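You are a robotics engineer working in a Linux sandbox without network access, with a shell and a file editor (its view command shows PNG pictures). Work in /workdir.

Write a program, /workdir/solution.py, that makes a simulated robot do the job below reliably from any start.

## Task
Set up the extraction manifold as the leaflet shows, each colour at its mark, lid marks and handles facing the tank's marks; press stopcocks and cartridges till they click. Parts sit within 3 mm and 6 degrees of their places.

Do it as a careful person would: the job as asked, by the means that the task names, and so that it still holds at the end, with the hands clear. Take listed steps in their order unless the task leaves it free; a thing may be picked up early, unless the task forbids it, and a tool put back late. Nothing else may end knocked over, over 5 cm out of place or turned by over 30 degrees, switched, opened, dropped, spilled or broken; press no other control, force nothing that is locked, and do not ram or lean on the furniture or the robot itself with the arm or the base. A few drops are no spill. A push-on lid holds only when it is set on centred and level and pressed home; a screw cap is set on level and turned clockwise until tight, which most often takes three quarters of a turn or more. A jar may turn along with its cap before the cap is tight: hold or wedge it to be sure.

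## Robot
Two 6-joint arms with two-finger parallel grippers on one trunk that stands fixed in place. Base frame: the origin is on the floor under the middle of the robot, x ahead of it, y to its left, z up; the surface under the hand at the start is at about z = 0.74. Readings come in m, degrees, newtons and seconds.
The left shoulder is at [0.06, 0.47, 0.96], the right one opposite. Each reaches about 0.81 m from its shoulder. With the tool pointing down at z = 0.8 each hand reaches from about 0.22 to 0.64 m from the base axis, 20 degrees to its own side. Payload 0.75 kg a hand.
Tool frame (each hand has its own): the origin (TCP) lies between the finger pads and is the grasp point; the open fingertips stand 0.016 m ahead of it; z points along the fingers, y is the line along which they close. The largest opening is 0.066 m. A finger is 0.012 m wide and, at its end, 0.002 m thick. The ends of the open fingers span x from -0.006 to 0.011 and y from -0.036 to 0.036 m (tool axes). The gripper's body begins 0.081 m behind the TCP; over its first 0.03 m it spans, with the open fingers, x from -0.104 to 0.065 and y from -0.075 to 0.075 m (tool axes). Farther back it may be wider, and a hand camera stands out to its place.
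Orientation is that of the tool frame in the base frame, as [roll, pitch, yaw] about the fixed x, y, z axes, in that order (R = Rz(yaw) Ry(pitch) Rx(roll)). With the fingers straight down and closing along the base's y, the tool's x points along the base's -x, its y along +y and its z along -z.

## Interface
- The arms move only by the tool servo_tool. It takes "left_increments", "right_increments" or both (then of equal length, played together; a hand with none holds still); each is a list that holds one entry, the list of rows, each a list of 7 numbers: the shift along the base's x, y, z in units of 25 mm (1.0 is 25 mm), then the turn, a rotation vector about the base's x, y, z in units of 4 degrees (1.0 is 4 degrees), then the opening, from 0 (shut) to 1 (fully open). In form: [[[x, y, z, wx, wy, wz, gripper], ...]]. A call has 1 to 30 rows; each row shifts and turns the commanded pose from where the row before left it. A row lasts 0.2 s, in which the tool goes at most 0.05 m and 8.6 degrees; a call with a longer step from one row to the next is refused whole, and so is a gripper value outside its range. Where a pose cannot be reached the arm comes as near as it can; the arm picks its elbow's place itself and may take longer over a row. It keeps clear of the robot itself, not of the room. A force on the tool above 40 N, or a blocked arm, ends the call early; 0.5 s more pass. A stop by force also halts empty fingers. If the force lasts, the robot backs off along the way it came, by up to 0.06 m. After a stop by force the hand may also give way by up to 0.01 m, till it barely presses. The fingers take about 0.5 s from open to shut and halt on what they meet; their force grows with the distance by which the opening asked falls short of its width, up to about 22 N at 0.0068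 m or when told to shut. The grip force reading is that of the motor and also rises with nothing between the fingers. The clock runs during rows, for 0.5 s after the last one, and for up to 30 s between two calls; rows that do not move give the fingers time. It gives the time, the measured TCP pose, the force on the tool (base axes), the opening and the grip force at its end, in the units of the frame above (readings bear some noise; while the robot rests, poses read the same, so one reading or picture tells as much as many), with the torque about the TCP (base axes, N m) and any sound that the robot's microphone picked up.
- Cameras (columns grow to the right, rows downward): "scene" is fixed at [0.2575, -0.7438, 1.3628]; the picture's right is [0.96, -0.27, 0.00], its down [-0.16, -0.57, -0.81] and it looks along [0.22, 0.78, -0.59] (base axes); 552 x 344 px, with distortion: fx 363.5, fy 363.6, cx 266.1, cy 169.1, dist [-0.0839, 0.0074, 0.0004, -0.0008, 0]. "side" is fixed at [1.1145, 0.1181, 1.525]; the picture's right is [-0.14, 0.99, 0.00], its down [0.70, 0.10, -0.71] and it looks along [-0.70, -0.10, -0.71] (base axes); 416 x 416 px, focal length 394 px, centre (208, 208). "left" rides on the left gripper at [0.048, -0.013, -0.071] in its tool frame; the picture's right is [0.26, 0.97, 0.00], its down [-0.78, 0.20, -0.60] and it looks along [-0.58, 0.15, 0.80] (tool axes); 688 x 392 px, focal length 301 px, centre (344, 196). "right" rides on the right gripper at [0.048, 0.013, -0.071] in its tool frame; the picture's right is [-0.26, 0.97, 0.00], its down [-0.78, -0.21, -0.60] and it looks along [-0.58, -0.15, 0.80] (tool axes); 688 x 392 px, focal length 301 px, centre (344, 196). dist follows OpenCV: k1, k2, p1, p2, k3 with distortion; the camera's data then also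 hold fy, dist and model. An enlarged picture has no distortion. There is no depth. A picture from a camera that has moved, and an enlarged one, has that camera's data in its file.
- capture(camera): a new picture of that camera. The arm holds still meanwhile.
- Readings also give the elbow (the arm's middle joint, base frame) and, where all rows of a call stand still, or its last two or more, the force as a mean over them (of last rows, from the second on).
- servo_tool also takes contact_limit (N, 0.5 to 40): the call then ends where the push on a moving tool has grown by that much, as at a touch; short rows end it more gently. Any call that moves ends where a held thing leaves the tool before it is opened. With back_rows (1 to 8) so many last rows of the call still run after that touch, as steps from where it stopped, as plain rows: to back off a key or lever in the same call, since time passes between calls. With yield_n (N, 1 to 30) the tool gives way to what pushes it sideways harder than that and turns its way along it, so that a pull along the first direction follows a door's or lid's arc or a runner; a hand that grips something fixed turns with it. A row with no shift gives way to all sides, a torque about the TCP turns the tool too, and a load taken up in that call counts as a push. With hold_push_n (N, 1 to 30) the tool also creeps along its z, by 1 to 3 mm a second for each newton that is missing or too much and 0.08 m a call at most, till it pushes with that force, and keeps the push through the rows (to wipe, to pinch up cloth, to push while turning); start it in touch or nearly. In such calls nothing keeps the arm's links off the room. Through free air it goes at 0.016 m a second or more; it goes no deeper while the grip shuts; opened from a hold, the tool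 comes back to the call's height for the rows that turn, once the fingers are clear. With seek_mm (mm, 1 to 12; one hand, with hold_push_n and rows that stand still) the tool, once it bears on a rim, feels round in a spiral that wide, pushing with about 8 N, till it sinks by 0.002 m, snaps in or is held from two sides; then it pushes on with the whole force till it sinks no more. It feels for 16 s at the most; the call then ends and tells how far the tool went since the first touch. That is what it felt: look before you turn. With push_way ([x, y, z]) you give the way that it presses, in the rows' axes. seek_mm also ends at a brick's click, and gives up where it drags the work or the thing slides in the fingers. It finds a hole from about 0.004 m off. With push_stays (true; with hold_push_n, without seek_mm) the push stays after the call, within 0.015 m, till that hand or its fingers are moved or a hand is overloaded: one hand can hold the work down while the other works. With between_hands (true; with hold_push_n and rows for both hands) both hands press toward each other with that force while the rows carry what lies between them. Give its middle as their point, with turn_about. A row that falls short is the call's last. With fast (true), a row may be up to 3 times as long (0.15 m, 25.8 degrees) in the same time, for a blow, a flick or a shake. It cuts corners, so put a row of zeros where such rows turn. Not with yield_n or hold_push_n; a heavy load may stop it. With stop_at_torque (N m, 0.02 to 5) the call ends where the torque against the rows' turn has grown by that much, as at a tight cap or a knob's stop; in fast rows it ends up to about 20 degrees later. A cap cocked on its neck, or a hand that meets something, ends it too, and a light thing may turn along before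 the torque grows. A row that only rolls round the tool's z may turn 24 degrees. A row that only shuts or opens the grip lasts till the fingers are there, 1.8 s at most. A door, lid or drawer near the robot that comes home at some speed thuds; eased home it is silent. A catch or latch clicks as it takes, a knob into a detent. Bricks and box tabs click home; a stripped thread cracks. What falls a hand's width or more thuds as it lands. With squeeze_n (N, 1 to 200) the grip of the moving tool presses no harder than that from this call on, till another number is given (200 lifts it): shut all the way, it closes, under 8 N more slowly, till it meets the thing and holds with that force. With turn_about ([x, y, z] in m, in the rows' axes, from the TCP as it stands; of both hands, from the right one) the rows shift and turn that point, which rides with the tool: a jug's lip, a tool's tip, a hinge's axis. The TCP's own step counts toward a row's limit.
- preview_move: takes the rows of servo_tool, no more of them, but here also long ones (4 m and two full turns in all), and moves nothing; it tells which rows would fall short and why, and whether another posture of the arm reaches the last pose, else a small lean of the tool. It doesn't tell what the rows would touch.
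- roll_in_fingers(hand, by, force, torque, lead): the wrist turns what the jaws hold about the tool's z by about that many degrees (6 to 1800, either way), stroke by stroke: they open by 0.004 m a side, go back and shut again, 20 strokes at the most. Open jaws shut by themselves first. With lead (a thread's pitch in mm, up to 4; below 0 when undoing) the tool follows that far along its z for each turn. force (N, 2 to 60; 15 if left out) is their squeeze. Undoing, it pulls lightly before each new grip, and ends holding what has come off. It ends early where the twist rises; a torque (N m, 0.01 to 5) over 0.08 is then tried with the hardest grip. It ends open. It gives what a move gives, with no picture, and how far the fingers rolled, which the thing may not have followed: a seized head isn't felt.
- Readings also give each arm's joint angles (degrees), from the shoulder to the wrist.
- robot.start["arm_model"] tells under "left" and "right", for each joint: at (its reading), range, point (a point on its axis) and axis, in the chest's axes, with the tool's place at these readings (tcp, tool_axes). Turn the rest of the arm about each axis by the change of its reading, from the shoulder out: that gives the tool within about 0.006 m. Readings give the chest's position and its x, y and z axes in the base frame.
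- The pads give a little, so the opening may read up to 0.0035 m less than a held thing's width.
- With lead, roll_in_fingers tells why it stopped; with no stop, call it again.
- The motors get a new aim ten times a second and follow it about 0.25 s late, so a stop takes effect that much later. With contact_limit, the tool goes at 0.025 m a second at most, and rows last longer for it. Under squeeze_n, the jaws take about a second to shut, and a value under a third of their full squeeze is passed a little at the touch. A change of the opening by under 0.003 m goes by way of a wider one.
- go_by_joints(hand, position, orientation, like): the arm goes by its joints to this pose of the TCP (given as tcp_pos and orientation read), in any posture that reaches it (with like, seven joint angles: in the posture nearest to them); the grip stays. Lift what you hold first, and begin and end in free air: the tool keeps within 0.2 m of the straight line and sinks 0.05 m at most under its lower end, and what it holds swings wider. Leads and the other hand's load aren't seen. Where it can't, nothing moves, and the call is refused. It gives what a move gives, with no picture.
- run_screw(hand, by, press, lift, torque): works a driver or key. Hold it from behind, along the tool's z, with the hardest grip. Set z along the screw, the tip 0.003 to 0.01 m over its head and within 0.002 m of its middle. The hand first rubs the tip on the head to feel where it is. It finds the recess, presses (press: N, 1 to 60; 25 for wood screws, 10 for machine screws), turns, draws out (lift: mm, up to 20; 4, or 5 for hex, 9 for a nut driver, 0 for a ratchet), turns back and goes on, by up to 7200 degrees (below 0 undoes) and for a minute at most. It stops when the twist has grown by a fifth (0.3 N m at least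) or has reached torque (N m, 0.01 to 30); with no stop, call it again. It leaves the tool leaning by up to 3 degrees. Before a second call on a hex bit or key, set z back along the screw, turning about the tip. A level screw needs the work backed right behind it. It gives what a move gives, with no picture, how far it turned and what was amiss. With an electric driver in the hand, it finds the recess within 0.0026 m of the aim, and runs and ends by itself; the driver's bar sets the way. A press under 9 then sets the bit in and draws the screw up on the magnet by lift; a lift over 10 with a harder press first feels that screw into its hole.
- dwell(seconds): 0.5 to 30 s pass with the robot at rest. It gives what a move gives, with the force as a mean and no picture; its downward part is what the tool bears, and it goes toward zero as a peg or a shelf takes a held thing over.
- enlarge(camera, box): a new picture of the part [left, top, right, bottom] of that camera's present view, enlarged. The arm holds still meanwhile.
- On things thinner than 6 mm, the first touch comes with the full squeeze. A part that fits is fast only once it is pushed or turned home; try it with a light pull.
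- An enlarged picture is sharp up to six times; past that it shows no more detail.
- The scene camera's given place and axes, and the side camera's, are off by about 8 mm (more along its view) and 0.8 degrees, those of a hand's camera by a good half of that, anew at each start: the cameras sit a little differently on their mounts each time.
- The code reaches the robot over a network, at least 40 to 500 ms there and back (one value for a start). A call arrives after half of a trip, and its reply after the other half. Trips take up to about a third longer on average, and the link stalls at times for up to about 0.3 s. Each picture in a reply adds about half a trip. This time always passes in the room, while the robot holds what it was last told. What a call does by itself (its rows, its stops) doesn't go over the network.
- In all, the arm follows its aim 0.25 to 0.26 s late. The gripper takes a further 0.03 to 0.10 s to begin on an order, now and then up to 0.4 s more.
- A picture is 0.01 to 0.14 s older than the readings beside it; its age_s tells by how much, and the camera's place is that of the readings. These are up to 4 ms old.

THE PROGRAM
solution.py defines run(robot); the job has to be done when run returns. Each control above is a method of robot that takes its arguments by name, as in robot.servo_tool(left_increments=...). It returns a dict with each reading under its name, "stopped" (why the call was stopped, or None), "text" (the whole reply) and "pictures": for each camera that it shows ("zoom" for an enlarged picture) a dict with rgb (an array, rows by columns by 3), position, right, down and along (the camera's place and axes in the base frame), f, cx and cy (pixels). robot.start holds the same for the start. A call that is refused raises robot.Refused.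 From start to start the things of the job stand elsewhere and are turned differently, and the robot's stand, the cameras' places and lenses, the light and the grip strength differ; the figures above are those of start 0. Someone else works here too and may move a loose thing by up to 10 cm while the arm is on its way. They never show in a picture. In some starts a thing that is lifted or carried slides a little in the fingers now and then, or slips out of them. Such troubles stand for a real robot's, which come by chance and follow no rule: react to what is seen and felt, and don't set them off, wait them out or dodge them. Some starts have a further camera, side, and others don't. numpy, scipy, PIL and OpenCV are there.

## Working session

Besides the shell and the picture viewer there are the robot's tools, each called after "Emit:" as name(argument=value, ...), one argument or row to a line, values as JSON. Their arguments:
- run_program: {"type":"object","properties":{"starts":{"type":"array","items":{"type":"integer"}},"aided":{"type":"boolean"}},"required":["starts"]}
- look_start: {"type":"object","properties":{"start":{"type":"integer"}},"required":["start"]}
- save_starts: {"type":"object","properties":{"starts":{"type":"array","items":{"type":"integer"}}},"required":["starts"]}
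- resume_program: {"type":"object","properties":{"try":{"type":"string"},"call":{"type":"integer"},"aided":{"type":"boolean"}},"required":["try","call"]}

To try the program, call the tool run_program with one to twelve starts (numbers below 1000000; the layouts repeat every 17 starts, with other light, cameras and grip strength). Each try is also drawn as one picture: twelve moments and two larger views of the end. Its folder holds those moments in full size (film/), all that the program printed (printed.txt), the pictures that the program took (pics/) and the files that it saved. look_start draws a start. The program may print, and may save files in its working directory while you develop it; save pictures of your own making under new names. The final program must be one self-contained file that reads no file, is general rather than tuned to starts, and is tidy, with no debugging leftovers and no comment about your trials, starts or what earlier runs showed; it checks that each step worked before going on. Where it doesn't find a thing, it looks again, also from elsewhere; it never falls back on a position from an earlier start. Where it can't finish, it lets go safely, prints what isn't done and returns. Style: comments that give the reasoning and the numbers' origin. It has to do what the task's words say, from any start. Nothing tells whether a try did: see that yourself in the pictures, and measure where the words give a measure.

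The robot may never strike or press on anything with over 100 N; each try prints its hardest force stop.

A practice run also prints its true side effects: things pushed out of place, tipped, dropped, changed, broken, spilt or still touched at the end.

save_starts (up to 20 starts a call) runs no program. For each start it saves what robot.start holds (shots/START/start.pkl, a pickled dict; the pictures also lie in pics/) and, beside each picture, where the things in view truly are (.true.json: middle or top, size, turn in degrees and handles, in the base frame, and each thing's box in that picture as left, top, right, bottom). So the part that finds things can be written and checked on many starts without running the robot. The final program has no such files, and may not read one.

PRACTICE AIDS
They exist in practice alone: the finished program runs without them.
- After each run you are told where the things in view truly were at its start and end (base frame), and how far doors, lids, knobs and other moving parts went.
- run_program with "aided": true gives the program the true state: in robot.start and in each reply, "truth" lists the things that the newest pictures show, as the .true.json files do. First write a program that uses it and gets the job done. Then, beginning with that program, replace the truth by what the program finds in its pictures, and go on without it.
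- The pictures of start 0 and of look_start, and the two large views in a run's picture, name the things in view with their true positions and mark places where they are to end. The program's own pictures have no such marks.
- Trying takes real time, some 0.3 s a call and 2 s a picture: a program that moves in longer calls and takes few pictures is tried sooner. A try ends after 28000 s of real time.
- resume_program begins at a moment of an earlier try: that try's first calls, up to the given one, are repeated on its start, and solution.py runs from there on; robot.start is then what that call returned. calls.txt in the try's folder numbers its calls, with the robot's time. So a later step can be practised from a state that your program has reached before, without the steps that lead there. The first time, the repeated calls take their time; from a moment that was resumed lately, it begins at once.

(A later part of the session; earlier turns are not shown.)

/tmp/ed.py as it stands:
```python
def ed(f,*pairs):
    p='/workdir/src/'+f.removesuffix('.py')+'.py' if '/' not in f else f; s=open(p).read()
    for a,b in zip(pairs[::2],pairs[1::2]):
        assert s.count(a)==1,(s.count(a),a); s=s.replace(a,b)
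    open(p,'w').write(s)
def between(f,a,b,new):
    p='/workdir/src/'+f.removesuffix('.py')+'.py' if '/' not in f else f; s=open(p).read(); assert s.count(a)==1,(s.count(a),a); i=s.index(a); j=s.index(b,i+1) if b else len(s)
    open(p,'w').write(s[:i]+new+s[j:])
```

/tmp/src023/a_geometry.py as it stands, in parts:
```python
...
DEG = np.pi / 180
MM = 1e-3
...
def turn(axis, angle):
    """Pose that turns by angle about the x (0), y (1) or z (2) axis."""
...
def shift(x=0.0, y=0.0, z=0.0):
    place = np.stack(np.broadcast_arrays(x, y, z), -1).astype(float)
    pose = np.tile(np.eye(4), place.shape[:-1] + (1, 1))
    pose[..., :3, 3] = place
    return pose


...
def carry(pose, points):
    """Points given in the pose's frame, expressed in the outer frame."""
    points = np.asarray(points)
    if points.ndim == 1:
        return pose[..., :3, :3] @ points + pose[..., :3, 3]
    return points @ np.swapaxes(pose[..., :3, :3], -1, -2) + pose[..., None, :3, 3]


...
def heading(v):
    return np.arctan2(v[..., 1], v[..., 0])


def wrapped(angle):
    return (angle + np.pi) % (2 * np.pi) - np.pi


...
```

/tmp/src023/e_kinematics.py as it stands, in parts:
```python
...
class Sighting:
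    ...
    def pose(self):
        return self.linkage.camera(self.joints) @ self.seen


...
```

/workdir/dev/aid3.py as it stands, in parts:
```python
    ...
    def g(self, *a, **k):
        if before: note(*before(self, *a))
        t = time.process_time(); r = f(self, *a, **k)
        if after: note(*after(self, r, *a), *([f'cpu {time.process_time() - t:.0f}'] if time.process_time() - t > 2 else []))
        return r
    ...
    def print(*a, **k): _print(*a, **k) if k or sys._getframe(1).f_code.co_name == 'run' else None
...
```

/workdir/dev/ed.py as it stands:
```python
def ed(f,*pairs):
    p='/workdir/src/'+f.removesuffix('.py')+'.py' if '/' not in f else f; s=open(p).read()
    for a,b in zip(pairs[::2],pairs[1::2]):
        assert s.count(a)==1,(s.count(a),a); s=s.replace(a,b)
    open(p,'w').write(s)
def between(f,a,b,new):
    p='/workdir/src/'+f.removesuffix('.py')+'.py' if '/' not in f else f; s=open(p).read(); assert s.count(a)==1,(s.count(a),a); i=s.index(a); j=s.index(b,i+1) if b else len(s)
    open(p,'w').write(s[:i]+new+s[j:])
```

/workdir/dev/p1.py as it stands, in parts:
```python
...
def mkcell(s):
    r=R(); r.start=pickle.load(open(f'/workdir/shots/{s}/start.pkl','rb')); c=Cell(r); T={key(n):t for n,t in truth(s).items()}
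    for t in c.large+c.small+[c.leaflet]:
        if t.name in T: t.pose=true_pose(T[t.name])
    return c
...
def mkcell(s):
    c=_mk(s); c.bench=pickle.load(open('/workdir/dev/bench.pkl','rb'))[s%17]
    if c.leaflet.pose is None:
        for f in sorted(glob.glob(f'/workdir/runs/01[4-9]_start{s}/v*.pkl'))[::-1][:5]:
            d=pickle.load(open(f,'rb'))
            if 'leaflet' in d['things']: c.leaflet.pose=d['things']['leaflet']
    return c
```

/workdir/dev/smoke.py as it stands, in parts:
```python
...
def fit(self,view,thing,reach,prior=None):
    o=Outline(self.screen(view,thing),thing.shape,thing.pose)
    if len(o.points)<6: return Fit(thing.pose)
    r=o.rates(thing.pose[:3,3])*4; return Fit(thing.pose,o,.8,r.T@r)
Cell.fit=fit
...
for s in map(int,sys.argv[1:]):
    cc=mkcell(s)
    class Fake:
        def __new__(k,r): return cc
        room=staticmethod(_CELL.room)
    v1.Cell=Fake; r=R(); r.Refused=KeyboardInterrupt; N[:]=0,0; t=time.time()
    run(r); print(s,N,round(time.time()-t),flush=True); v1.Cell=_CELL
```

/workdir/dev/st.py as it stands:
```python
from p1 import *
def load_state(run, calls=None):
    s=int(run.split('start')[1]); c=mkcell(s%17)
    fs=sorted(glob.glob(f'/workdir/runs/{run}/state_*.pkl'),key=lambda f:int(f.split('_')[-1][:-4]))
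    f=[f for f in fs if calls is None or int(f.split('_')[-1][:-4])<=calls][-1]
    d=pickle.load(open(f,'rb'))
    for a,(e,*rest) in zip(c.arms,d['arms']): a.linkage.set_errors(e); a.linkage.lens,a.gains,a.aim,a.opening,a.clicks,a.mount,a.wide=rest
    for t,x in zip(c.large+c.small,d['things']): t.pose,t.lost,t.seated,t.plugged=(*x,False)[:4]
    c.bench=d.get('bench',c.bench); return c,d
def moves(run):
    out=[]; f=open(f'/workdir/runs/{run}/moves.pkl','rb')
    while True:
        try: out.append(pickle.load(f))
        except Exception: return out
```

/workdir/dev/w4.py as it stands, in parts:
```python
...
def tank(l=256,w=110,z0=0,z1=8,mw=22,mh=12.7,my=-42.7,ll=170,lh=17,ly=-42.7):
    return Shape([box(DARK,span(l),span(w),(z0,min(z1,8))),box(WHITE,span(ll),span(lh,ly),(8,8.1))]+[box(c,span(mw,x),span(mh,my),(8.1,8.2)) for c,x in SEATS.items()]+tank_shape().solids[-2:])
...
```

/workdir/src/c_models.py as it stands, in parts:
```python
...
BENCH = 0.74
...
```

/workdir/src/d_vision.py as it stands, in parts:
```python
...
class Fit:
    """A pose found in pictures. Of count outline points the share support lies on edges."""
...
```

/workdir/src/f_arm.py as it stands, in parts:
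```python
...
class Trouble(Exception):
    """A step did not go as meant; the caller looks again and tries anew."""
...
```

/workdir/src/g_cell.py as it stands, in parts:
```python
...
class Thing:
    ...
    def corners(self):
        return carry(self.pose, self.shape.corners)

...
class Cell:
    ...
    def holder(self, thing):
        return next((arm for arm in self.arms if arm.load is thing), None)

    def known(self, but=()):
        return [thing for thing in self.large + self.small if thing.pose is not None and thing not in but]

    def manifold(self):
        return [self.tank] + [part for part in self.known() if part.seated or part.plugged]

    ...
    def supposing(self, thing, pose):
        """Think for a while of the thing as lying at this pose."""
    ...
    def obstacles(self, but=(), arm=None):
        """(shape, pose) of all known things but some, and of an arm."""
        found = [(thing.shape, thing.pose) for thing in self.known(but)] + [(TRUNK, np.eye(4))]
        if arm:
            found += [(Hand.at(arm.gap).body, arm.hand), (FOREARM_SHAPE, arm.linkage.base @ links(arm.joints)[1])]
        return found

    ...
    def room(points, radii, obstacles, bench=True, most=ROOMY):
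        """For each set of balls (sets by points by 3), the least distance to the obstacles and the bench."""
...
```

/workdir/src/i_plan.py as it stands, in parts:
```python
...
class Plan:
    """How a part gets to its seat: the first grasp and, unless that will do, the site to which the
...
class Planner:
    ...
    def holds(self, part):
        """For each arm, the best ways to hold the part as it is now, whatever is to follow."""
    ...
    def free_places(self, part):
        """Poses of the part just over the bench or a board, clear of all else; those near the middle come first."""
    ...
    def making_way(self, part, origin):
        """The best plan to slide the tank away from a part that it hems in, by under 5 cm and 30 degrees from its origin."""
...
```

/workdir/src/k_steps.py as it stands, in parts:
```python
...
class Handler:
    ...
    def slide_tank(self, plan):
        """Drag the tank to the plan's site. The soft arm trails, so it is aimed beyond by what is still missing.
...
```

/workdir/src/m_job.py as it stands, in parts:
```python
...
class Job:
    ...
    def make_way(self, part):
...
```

```bash
cd /workdir/dev; cat > /tmp/e1.py <<'E'
from ed import *
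ed('/workdir/dev/smoke.py','Fit(thing.pose,o,.8,r.T@r)','Fit(thing.pose,o,np.full(len(r),.8),r.T@r)',
'''    cc=mkcell(s)
''','''    cc=mkcell(s)
    if os.environ.get('FLIP'):
        n,roll=os.environ['FLIP'].split(); p=getattr(cc,n); cc.random=np.random.default_rng(s); p.pose=next(itertools.islice(Planner(cc).free_places(p),30,None))@turn(0,float(roll)*DEG); p.pose[2,3]+=BENCH-p.corners[:,2].min(); print(p.middle,end=' ')
        _ji=Job.__init__
        def ji(j,r,_ji=_ji): _ji(j,r); j.steps=[[p]]
        Job.__init__=ji
''')
E
python3 /tmp/e1.py; export OPENBLAS_NUM_THREADS=1; (FLIP="lid 180" timeout 500 python3 smoke.py 0 1 2 3 4 6 7 8 13 14 2>&1 | cut -c1-250 > /tmp/o1) & (FLIP="lid 75" timeout 250 python3 smoke.py 0 1 2 3;  FLIP="rack 90" timeout 250 python3 smoke.py 0 1 2 3 4) 2>&1 | cut -c1-250; wait; cat /tmp/o1
```

```text
[0.68 0.13 0.77] ll1.9 ll-0.6 The manifold is set up.
0 [14, 10] 2
[0.58 0.33 0.77] ll5.1 ll3.7 ll1.0 ll-0.5 The manifold is set up.
1 [24, 13] 19
[ 0.7  -0.37  0.77] llinf SLIDE inf None None 0
lid: there is no way to take the lid to its place
llinf SLIDE inf None None 0
lid: there is no way to take the lid to its place
llinf SLIDE inf None None 0
lid: there is no way to take the lid to its place
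llinf SLIDE inf None None 0
lid: there is no way to take the lid to its place
llinf lid: there is no way to take the lid to its place
llinf lid: there is no way to take the lid to its place
llinf lid: there is no way to take the lid to its place
llinf lid: there is no way to take the lid to its place
llinf lid: there is no way to take the lid to its place
llinf lid: there is no way to take the lid to its place
llinf lid: there is no way to take the lid to its place
llinf lid: there is no way to take the lid to its place
llinf lid: there is no way to take the lid to its place
llinf lid: there is no way to take the lid to its place
llinf lid: there is no way to take the lid to its place
llinf lid: there is no way to take the lid to its place
llinf lid: there is no way to take the lid to its place
llinf lid: there is no way to take the lid to its place
Not done: the lid is not in its place
2 [42, 0] 2
[ 0.73 -0.34  0.77] llinf SLIDE inf None None 0
lid: there is no way to take the lid to its place
llinf SLIDE inf None None 1
lid: there is no way to take the lid to its place
llinf SLIDE inf None None 1
lid: there is no way to take the lid to its place
llinf SLIDE inf None None 0
lid: there is no way to take the lid to its place
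llinf lid: there is no way to take the lid to its place
llinf lid: there is no way to take the lid to its place
llinf lid: there is no way to take the lid to its place
llinf lid: there is no way to take the lid to its place
llinf lid: there is no way to take the lid to its place
llinf lid: there is no way to take the lid to its place
llinf lid: there is no way to take the lid to its place
llinf lid: there is no way to take the lid to its place
llinf lid: there is no way to take the lid to its place
llinf lid: there is no way to take the lid to its place
llinf lid: there is no way to take the lid to its place
llinf lid: there is no way to take the lid to its place
llinf lid: there is no way to take the lid to its place
llinf lid: there is no way to take the lid to its place
Not done: the lid is not in its place
3 [42, 0] 3
[0.73 0.04 0.76] rrinf SLIDE inf None None 1
rack: there is no way to take the rack to its place
rrinf SLIDE inf None None 1
rack: there is no way to take the rack to its place
rrinf SLIDE inf None None 1
rack: there is no way to take the rack to its place
rrinf SLIDE inf None None 1
rack: there is no way to take the rack to its place
rrinf rack: there is no way to take the rack to its place
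rrinf rack: there is no way to take the rack to its place
rrinf rack: there is no way to take the rack to its place
rrinf rack: there is no way to take the rack to its place
rrinf rack: there is no way to take the rack to its place
rrinf rack: there is no way to take the rack to its place
rrinf rack: there is no way to take the rack to its place
rrinf rack: there is no way to take the rack to its place
rrinf rack: there is no way to take the rack to its place
rrinf rack: there is no way to take the rack to its place
rrinf rack: there is no way to take the rack to its place
rrinf rack: there is no way to take the rack to its place
rrinf rack: there is no way to take the rack to its place
rrinf rack: there is no way to take the rack to its place
Not done: the rack is not in its place
0 [42, 0] 5
[0.57 0.25 0.76] rr4.4 rr4.1 rr1.4 rr0.4 The manifold is set up.
1 [26, 17] 22
[ 0.59 -0.13  0.76] rrinf SLIDE 1.7473963981962244 (44,z99 l20) [15.   25.98  0.    0.    0.    0.  ] 0
rr5.2 rr4.3 rr1.6 rr0.3 The manifold is set up.
2 [35, 19] 18
[ 0.42 -0.1   0.76] rr3.1 rr1.6 The manifold is set up.
3 [16, 14] 2
[ 0.6  -0.05  0.76] rrinf SLIDE inf None None 1
rack: there is no way to take the rack to its place
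rrinf SLIDE inf None None 1
rack: there is no way to take the rack to its place
rrinf SLIDE inf None None 1
rack: there is no way to take the rack to its place
rrinf SLIDE inf None None 1
rack: there is no way to take the rack to its place
rrinf rack: there is no way to take the rack to its place
rrinf rack: there is no way to take the rack to its place
rrinf rack: there is no way to take the rack to its place
rrinf rack: there is no way to take the rack to its place
rrinf rack: there is no way to take the rack to its place
rrinf rack: there is no way to take the rack to its place
rrinf rack: there is no way to take the rack to its place
rrinf rack: there is no way to take the rack to its place
rrinf rack: there is no way to take the rack to its place
rrinf rack: there is no way to take the rack to its place
rrinf rack: there is no way to take the rack to its place
rrinf rack: there is no way to take the rack to its place
rrinf rack: there is no way to take the rack to its place
rrinf rack: there is no way to take the rack to its place
Not done: the rack is not in its place
4 [42, 0] 5
[0.7  0.13 0.76] llinf SLIDE inf None None 1
lid: there is no way to take the lid to its place
llinf SLIDE inf None None 1
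lid: there is no way to take the lid to its place
llinf SLIDE inf None None 1
lid: there is no way to take the lid to its place
llinf SLIDE inf None None 1
lid: there is no way to take the lid to its place
llinf lid: there is no way to take the lid to its place
llinf lid: there is no way to take the lid to its place
llinf lid: there is no way to take the lid to its place
llinf lid: there is no way to take the lid to its place
llinf lid: there is no way to take the lid to its place
llinf lid: there is no way to take the lid to its place
llinf lid: there is no way to take the lid to its place
llinf lid: there is no way to take the lid to its place
llinf lid: there is no way to take the lid to its place
llinf lid: there is no way to take the lid to its place
llinf lid: there is no way to take the lid to its place
llinf lid: there is no way to take the lid to its place
llinf lid: there is no way to take the lid to its place
llinf lid: there is no way to take the lid to its place
Not done: the lid is not in its place
0 [42, 0] 4
[0.6  0.33 0.76] ll7.6 ll7.5 ll-0.3 The manifold is set up.
1 [22, 12] 21
[ 0.68 -0.37  0.76] llinf SLIDE inf None None 0
lid: there is no way to take the lid to its place
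llinf SLIDE inf None None 0
lid: there is no way to take the lid to its place
llinf SLIDE inf None None 0
lid: there is no way to take the lid to its place
llinf SLIDE inf None None 0
lid: there is no way to take the lid to its place
llinf lid: there is no way to take the lid to its place
llinf lid: there is no way to take the lid to its place
llinf lid: there is no way to take the lid to its place
llinf lid: there is no way to take the lid to its place
llinf lid: there is no way to take the lid to its place
llinf lid: there is no way to take the lid to its place
llinf lid: there is no way to take the lid to its place
llinf lid: there is no way to take the lid to its place
llinf lid: there is no way to take the lid to its place
llinf lid: there is no way to take the lid to its place
llinf lid: there is no way to take the lid to its place
llinf lid: there is no way to take the lid to its place
llinf lid: there is no way to take the lid to its place
llinf lid: there is no way to take the lid to its place
Not done: the lid is not in its place
2 [42, 0] 2
[ 0.71 -0.34  0.76] llinf SLIDE inf None None 0
lid: there is no way to take the lid to its place
llinf SLIDE inf None None 0
lid: there is no way to take the lid to its place
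llinf SLIDE inf None None 0
lid: there is no way to take the lid to its place
llinf SLIDE inf None None 0
lid: there is no way to take the lid to its place
llinf lid: there is no way to take the lid to its place
llinf lid: there is no way to take the lid to its place
llinf lid: there is no way to take the lid to its place
llinf lid: there is no way to take the lid to its place
llinf lid: there is no way to take the lid to its place
llinf lid: there is no way to take the lid to its place
llinf lid: there is no way to take the lid to its place
llinf lid: there is no way to take the lid to its place
llinf lid: there is no way to take the lid to its place
llinf lid: there is no way to take the lid to its place
llinf lid: there is no way to take the lid to its place
llinf lid: there is no way to take the lid to its place
llinf lid: there is no way to take the lid to its place
llinf lid: there is no way to take the lid to its place
Not done: the lid is not in its place
3 [42, 0] 3
[0.63 0.09 0.76] llinf SLIDE inf None None 1
lid: there is no way to take the lid to its place
llinf SLIDE inf None None 1
lid: there is no way to take the lid to its place
llinf SLIDE inf None None 1
lid: there is no way to take the lid to its place
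llinf SLIDE inf None None 1
lid: there is no way to take the lid to its place
llinf lid: there is no way to take the lid to its place
llinf lid: there is no way to take the lid to its place
llinf lid: there is no way to take the lid to its place
llinf lid: there is no way to take the lid to its place
llinf lid: there is no way to take the lid to its place
llinf lid: there is no way to take the lid to its place
llinf lid: there is no way to take the lid to its place
llinf lid: there is no way to take the lid to its place
llinf lid: there is no way to take the lid to its place
llinf lid: there is no way to take the lid to its place
llinf lid: there is no way to take the lid to its place
llinf lid: there is no way to take the lid to its place
llinf lid: there is no way to take the lid to its place
llinf lid: there is no way to take the lid to its place
Not done: the lid is not in its place
4 [42, 0] 5
[ 0.24 -0.05  0.76] llinf SLIDE inf None None 2
lid: there is no way to take the lid to its place
llinf SLIDE inf None None 2
lid: there is no way to take the lid to its place
llinf SLIDE inf None None 2
lid: there is no way to take the lid to its place
llinf SLIDE inf None None 2
lid: there is no way to take the lid to its place
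llinf lid: there is no way to take the lid to its place
llinf lid: there is no way to take the lid to its place
llinf lid: there is no way to take the lid to its place
llinf lid: there is no way to take the lid to its place
llinf lid: there is no way to take the lid to its place
llinf lid: there is no way to take the lid to its place
llinf lid: there is no way to take the lid to its place
llinf lid: there is no way to take the lid to its place
llinf lid: there is no way to take the lid to its place
llinf lid: there is no way to take the lid to its place
llinf lid: there is no way to take the lid to its place
llinf lid: there is no way to take the lid to its place
llinf lid: there is no way to take the lid to its place
llinf lid: there is no way to take the lid to its place
Not done: the lid is not in its place
6 [42, 0] 7
[ 0.62 -0.15  0.76] llinf SLIDE inf None None 1
lid: there is no way to take the lid to its place
llinf SLIDE inf None None 1
lid: there is no way to take the lid to its place
llinf SLIDE inf None None 1
lid: there is no way to take the lid to its place
llinf SLIDE inf None None 1
lid: there is no way to take the lid to its place
llinf lid: there is no way to take the lid to its place
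llinf lid: there is no way to take the lid to its place
llinf lid: there is no way to take the lid to its place
llinf lid: there is no way to take the lid to its place
llinf lid: there is no way to take the lid to its place
llinf lid: there is no way to take the lid to its place
llinf lid: there is no way to take the lid to its place
llinf lid: there is no way to take the lid to its place
llinf lid: there is no way to take the lid to its place
llinf lid: there is no way to take the lid to its place
llinf lid: there is no way to take the lid to its place
llinf lid: there is no way to take the lid to its place
llinf lid: there is no way to take the lid to its place
llinf lid: there is no way to take the lid to its place
Not done: the lid is not in its place
7 [42, 0] 4
[ 0.61 -0.03  0.76] llinf SLIDE inf None None 1
lid: there is no way to take the lid to its place
llinf SLIDE inf None None 1
lid: there is no way to take the lid to its place
llinf SLIDE inf None None 1
lid: there is no way to take the lid to its place
llinf SLIDE inf None None 1
lid: there is no way to take the lid to its place
llinf lid: there is no way to take the lid to its place
llinf lid: there is no way to take the lid to its place
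llinf lid: there is no way to take the lid to its place
llinf lid: there is no way to take the lid to its place
llinf lid: there is no way to take the lid to its place
llinf lid: there is no way to take the lid to its place
llinf lid: there is no way to take the lid to its place
llinf lid: there is no way to take the lid to its place
llinf lid: there is no way to take the lid to its place
llinf lid: there is no way to take the lid to its place
llinf lid: there is no way to take the lid to its place
llinf lid: there is no way to take the lid to its place
llinf lid: there is no way to take the lid to its place
llinf lid: there is no way to take the lid to its place
Not done: the lid is not in its place
8 [42, 0] 5
[ 0.61 -0.19  0.76] llinf SLIDE inf None None 1
lid: there is no way to take the lid to its place
llinf SLIDE inf None None 1
lid: there is no way to take the lid to its place
llinf SLIDE inf None None 1
lid: there is no way to take the lid to its place
llinf SLIDE inf None None 1
lid: there is no way to take the lid to its place
llinf lid: there is no way to take the lid to its place
llinf lid: there is no way to take the lid to its place
llinf lid: there is no way to take the lid to its place
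llinf lid: there is no way to take the lid to its place
llinf lid: there is no way to take the lid to its place
llinf lid: there is no way to take the lid to its place
llinf lid: there is no way to take the lid to its place
llinf lid: there is no way to take the lid to its place
llinf lid: there is no way to take the lid to its place
llinf lid: there is no way to take the lid to its place
llinf lid: there is no way to take the lid to its place
llinf lid: there is no way to take the lid to its place
llinf lid: there is no way to take the lid to its place
llinf lid: there is no way to take the lid to its place
Not done: the lid is not in its place
13 [42, 0] 5
[0.66 0.3  0.76] llinf SLIDE inf None None 1
lid: there is no way to take the lid to its place
llinf SLIDE inf None None 1
lid: there is no way to take the lid to its place
llinf SLIDE inf None None 1
lid: there is no way to take the lid to its place
llinf SLIDE inf None None 1
lid: there is no way to take the lid to its place
llinf lid: there is no way to take the lid to its place
llinf lid: there is no way to take the lid to its place
llinf lid: there is no way to take the lid to its place
llinf lid: there is no way to take the lid to its place
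llinf lid: there is no way to take the lid to its place
llinf lid: there is no way to take the lid to its place
llinf lid: there is no way to take the lid to its place
llinf lid: there is no way to take the lid to its place
llinf lid: there is no way to take the lid to its place
llinf lid: there is no way to take the lid to its place
llinf lid: there is no way to take the lid to its place
llinf lid: there is no way to take the lid to its place
llinf lid: there is no way to take the lid to its place
llinf lid: there is no way to take the lid to its place
Not done: the lid is not in its place
14 [42, 0] 5
```

```bash
cd /workdir/dev; cat > z5.py <<'E'
from st import *
name=sys.argv[1]; rng=np.random.default_rng(0)
for roll in map(float,sys.argv[2:]):
  out=[]
  for s in range(17):
    if s==5: continue
    c=mkcell(s); P=Planner(c); p=getattr(c,name); a,b=p.pose,c.tank.pose
    for t in c.known(): t.lost=False
    if name=='lid':
        for t in [c.rack]+c.tubes: t.pose=t.base.pose@t.seat; t.seated=True
    ob=c.obstacles([p]+c.boards); n=''
    for k in range(400):
        u=rng.random(); pose=shift(*((1-u)*a+u*b)[:2,3]+rng.normal(0,.05,2),BENCH)@turn(2,heading(a[:3,0])+u*wrapped(heading(b[:3,0])-heading(a[:3,0]))+rng.normal(0,.3))@turn(0,rng.choice([-1,1])*roll*DEG)
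        pose[2,3]+=BENCH+.008-carry(pose,p.shape.corners)[:,2].min()
        if c.room(carry(pose,p.shape.skin),0,c.obstacles([p]),False)<-.5*MM: continue
        p.pose=pose; n+='+' if P.holds(p) else '-'
        if len(n)==6: break
    out.append(n)
  print(name,roll,' '.join(out),round(''.join(out).count('+')/len(''.join(out)),2))
E
export OPENBLAS_NUM_THREADS=1; python3 z5.py lid 0 180 75 > /tmp/o1 & python3 z5.py rack 0 90; wait; cat /tmp/o1; cd ..; grep -h "left the tool" runs/0{1[4-9],2*}_start*/log.txt -l | while read f; do awk -v f=$f '$3=="INSTALL"{p=$4" "$5} /TEXT.*left the tool/{print f,p,$2}' $f; done
```

```text
rack 0.0 ++++++ ++++++ ++++++ +++-++ ++++++ ++++++ ++++++ ++++++ ++++++ ++++++ ++++++ ++++++ ++++++ ++++++ ++++++ ++++++ 0.99
rack 90.0 ++---+ -++++- +++-+- +++++- +-+++- +++-++ +++-+- ++++++ ++++++ -+++++ -+-+++ ++-+-- --+++- ++--+- ++-+++ ---++- 0.69
lid 0.0 ++++++ ++++++ ++++++ ++++++ ++++++ ++++++ ++++++ ++++++ ++++++ ++++++ ++++++ ++++++ ++++++ ++++++ ++++++ ++++++ 1.0
lid 180.0 +-++++ ++++++ -+++++ ++---- ++++++ ++++++ ++++++ -++-++ +-++++ ++++-+ -++-++ ++-+++ ++++++ ++++++ ++++++ ++++++ 0.86
lid 75.0 +-++-+ +++-++ ++-+-+ ---+++ ++++-+ -+++++ --+--+ ++++++ -+++++ ++++++ +++-++ +--+++ -+++++ ++-+++ ++++++ ++++-+ 0.78
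runs/017_start13/log.txt rack  c147
runs/017_start7/log.txt yellow stopcock c553
runs/022_start10/log.txt rack  c111
runs/022_start14/log.txt lid  c358
runs/022_start3/log.txt blue stopcock c533
runs/022_start3/log.txt red cartridge c889
runs/022_start5/log.txt yellow cartridge c701
runs/023_start13/log.txt lid  c300
runs/023_start7/log.txt yellow tube c211
```

```bash
cd /workdir/dev; cat > /tmp/e1.py <<'E'
from ed import *
between('m_job','    def make_way(self, part):','    def put_aside','''    def make_way(self, part):
        cell, plan = self.cell, Plan()
        loose = not (part.plugged or cell.holder(part))
        if loose and len(self.slides) < 4:
            plan = self.planner.making_way(part, (self.slides + [cell.tank.pose])[0])
        if not plan < Plan():
            part.lost = loose  # it may lie otherwise than it seemed to
            raise Trouble(f"there is no way to take the {part.name} to its place")
        self.slides.append(cell.tank.pose)
        self.handler.slide_tank(plan)

''')
E
python3 /tmp/e1.py; export OPENBLAS_NUM_THREADS=1; (python3 smoke.py 0 1 2 3 4 6 7 8 > /tmp/o1 2>&1) & python3 smoke.py 9 10 11 12 13 14 15 16 > /tmp/o2 2>&1; wait; cat /tmp/o1 /tmp/o2 | grep -v "^[a-z]*inf.*no way" | sed -E 's/[a-z]{2}(-[0-9]|[0-3])\.[0-9] //g' | cut -c1-200 | uniq | head -50
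```

```text
The manifold is set up.
0 [248, 185] 40
The manifold is set up.
1 [245, 187] 33
bsinf SLIDE 2.370132984852965 (-1,z99 l20) [-28.19  10.26   0.     0.    -0.   -22.  ] 5
The manifold is set up.
2 [244, 180] 33
rcinf SLIDE 4.828369684366786 (89,z99 l20) [-28.19  10.26   0.    -0.     0.   -11.  ] 6
rc5.4 The manifold is set up.
3 [247, 182] 37
The manifold is set up.
4 [236, 180] 38
The manifold is set up.
6 [232, 178] 37
The manifold is set up.
7 [243, 185] 34
The manifold is set up.
8 [235, 180] 24
rs4.0 The manifold is set up.
9 [231, 178] 39
The manifold is set up.
10 [229, 178] 34
gs4.4 gs4.2 bc5.0 The manifold is set up.
11 [253, 189] 27
The manifold is set up.
12 [200, 170] 30
The manifold is set up.
13 [217, 174] 31
The manifold is set up.
14 [270, 197] 49
rr4.2 rr4.2 ll4.1 ll4.1 The manifold is set up.
15 [260, 191] 56
The manifold is set up.
16 [231, 178] 26
```

```bash
cd /workdir/dev; cat > z6.py <<'E'
from st import *
c=mkcell(3); P=Planner(c); p=c.cartridges[0]
for t in [c.rack]+c.tubes+[c.lid]+c.stopcocks: t.pose=t.base.pose@t.seat; t.seated=True
print(p.middle,p.pose[:3,2],c.tank.pose[:3,3],heading(c.tank.pose[:3,0])/DEG,{a.side:g.costs[:3] for a,g in P.holds(p).items()})
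E
export OPENBLAS_NUM_THREADS=1; python3 z6.py; grep -h "PLAN red cartridge\|PLAN slide" ../runs/022_start3/log.txt | head -4 | cut -c1-100
```

```text
[ 0.69 -0.16  0.75] [-0.24  0.97  0.03] [ 0.57 -0.03  0.74] -90.0 {}
1327s c610 PLAN red cartridge inf 
1408s c664 PLAN red cartridge inf 
1412s c666 PLAN red cartridge inf 
1415s c668 PLAN red cartridge inf 
```

```bash
cd /workdir/dev; cat >> z6.py <<'E'
o=c.tank.pose; others=c.obstacles(c.manifold()); print({a.side:(g.costs[:3],gs(g)) for a,g in P.holds(c.tank).items()})
for far in (20,30,40):
  for spin in (-22,-11,0,11):
    row=[]
    for w in range(0,360,20):
        site=shift(*far*MM*turn(2,w*DEG)[:3,0])@o@turn(2,spin*DEG)
        if c.room(carry(site,c.tank.shape.skin),0,others,bench=False)<5*MM: row.append('#'); continue
        with c.supposing(c.tank,site): row.append(('%.1f'%min((g.costs[0] for g in P.holds(p).values()),default=np.inf)).replace('inf','.'))
    print(far,'%3d'%spin,' '.join(row))
E
export OPENBLAS_NUM_THREADS=1; python3 z6.py
```

```text
[ 0.69 -0.16  0.75] [-0.24  0.97  0.03] [ 0.57 -0.03  0.74] -90.0 {}
{'left': (array([1.78, 1.81, 1.91]), '(-102,z100 l40)'), 'right': (array([1.2 , 1.21, 1.21]), '(89,z99 l20)')}
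20 -22 3.1 3.1 # # # # # # 3.0 3.0 3.0 3.0 3.0 3.0 3.0 3.1 3.2 3.3
20 -11 . . # # # # # # 3.0 3.0 3.1 3.1 3.1 3.3 . . . .
20   0 . . . 3.3 3.3 3.1 3.1 3.1 3.3 3.3 . . . . . . . .
20  11 . . # # # # # # 3.3 . . . . . . . . .
30 -22 3.3 # # # # # # # # 3.0 3.0 3.0 3.0 3.1 3.1 3.3 . .
30 -11 . . # # # # # # 3.0 3.0 3.0 3.0 3.3 3.3 . . . .
30   0 . . . # # # # 3.1 3.1 3.3 3.3 . . . . . . .
30  11 # # # # # # # # 3.1 3.3 . . . . . . . #
40 -22 . # # # # # # # # 3.0 3.0 3.0 3.1 3.1 3.3 . . .
40 -11 . # # # # # # # # 3.0 3.0 3.0 3.3 . . # . .
40   0 . . # # # # # # 3.0 3.0 3.1 3.3 . # # # . .
40  11 # # # # # # # # # 3.3 . . . # # . # #
```

```bash
cd /workdir; ls; ls src dev runs | head -150; wc -l src/*; cat mk.sh
```

```text
__pycache__
dev
lc.sh
lg.sh
mk.sh
mont.py
pics
pr.py
runs
shots
solution.py
src
start0
tab.py
tr.py
dev:
a1.py
aid1.py
aid2.py
aid3.py
base0.py
bench.pkl
cal10.pkl
cal11.pkl
cal12.pkl
cal13.pkl
cal15.pkl
cal16.pkl
cal2.pkl
cal3.pkl
cal4.pkl
cal5.pkl
cal7.pkl
cal8.pkl
dbg.py
e1.py
e2.py
e3.py
e4.py
ed.py
f1.py
f2.py
f3.py
f4.py
g1.py
g2.py
g3.py
g4.py
g5.py
g6.py
g7.py
g8.py
h1.py
h2.py
m1.py
m2.py
m3.py
m4.py
models0.py
mv.py
mv2.py
mv3.py
p1.py
p2.py
p3.py
p4.py
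p6.py
parts.py
q1.py
q2.py
q3.py
smoke.py
st.py
t.py
truth.pkl
util0.py
v0.py
v1.py
w1.py
w2.py
w3.py
w4.py
w5.py
w6.py
w7.py
x1.py
x2.py
x3.py
x4.py
z1.py
z2.py
z3.py
z4.py
z5.py
z6.py

runs:
002_start0
003_start0
004_start0
005_start1
005_start14
005_start6
005_start9
006_start0
006_start14
007_start10
007_start11
007_start12
007_start13
007_start15
007_start16
007_start2
007_start3
007_start4
007_start5
007_start7
007_start8
008_start10
008_start13
008_start16
008_start8
009_start10
009_start13
009_start16
009_start8
010_start16
011_start16
012_start16
013_start1
014_start0
014_start14
014_start15
014_start2
014_start3
014_start9
015_start1
015_start10
016_start1
017_start0
017_start11
017_start13
017_start16
017_start4
017_start5
017_start6
017_start7
017_start8
017_start9
018_start0
018_start1
018_start3
018_start5
018_start6
018_start7
019_start0
019_start1
019_start2
019_start3
020_start0
020_start1
021_start0
021_start1
022_start1
022_start10
   106 src/a_geometry.py
   150 src/b_shapes.py
   133 src/c_models.py
   265 src/d_vision.py
   130 src/e_kinematics.py
   239 src/f_arm.py
   237 src/g_cell.py
   333 src/h_find.py
   319 src/i_plan.py
   161 src/j_parts.py
   183 src/k_steps.py
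   285 src/l_fit.py
   114 src/m_job.py
  2655 total
#!/bin/bash
# usage: mk.sh [extra files]
cd /workdir; cat src/*.py "$@" > solution.py; python3 -m py_compile solution.py
```

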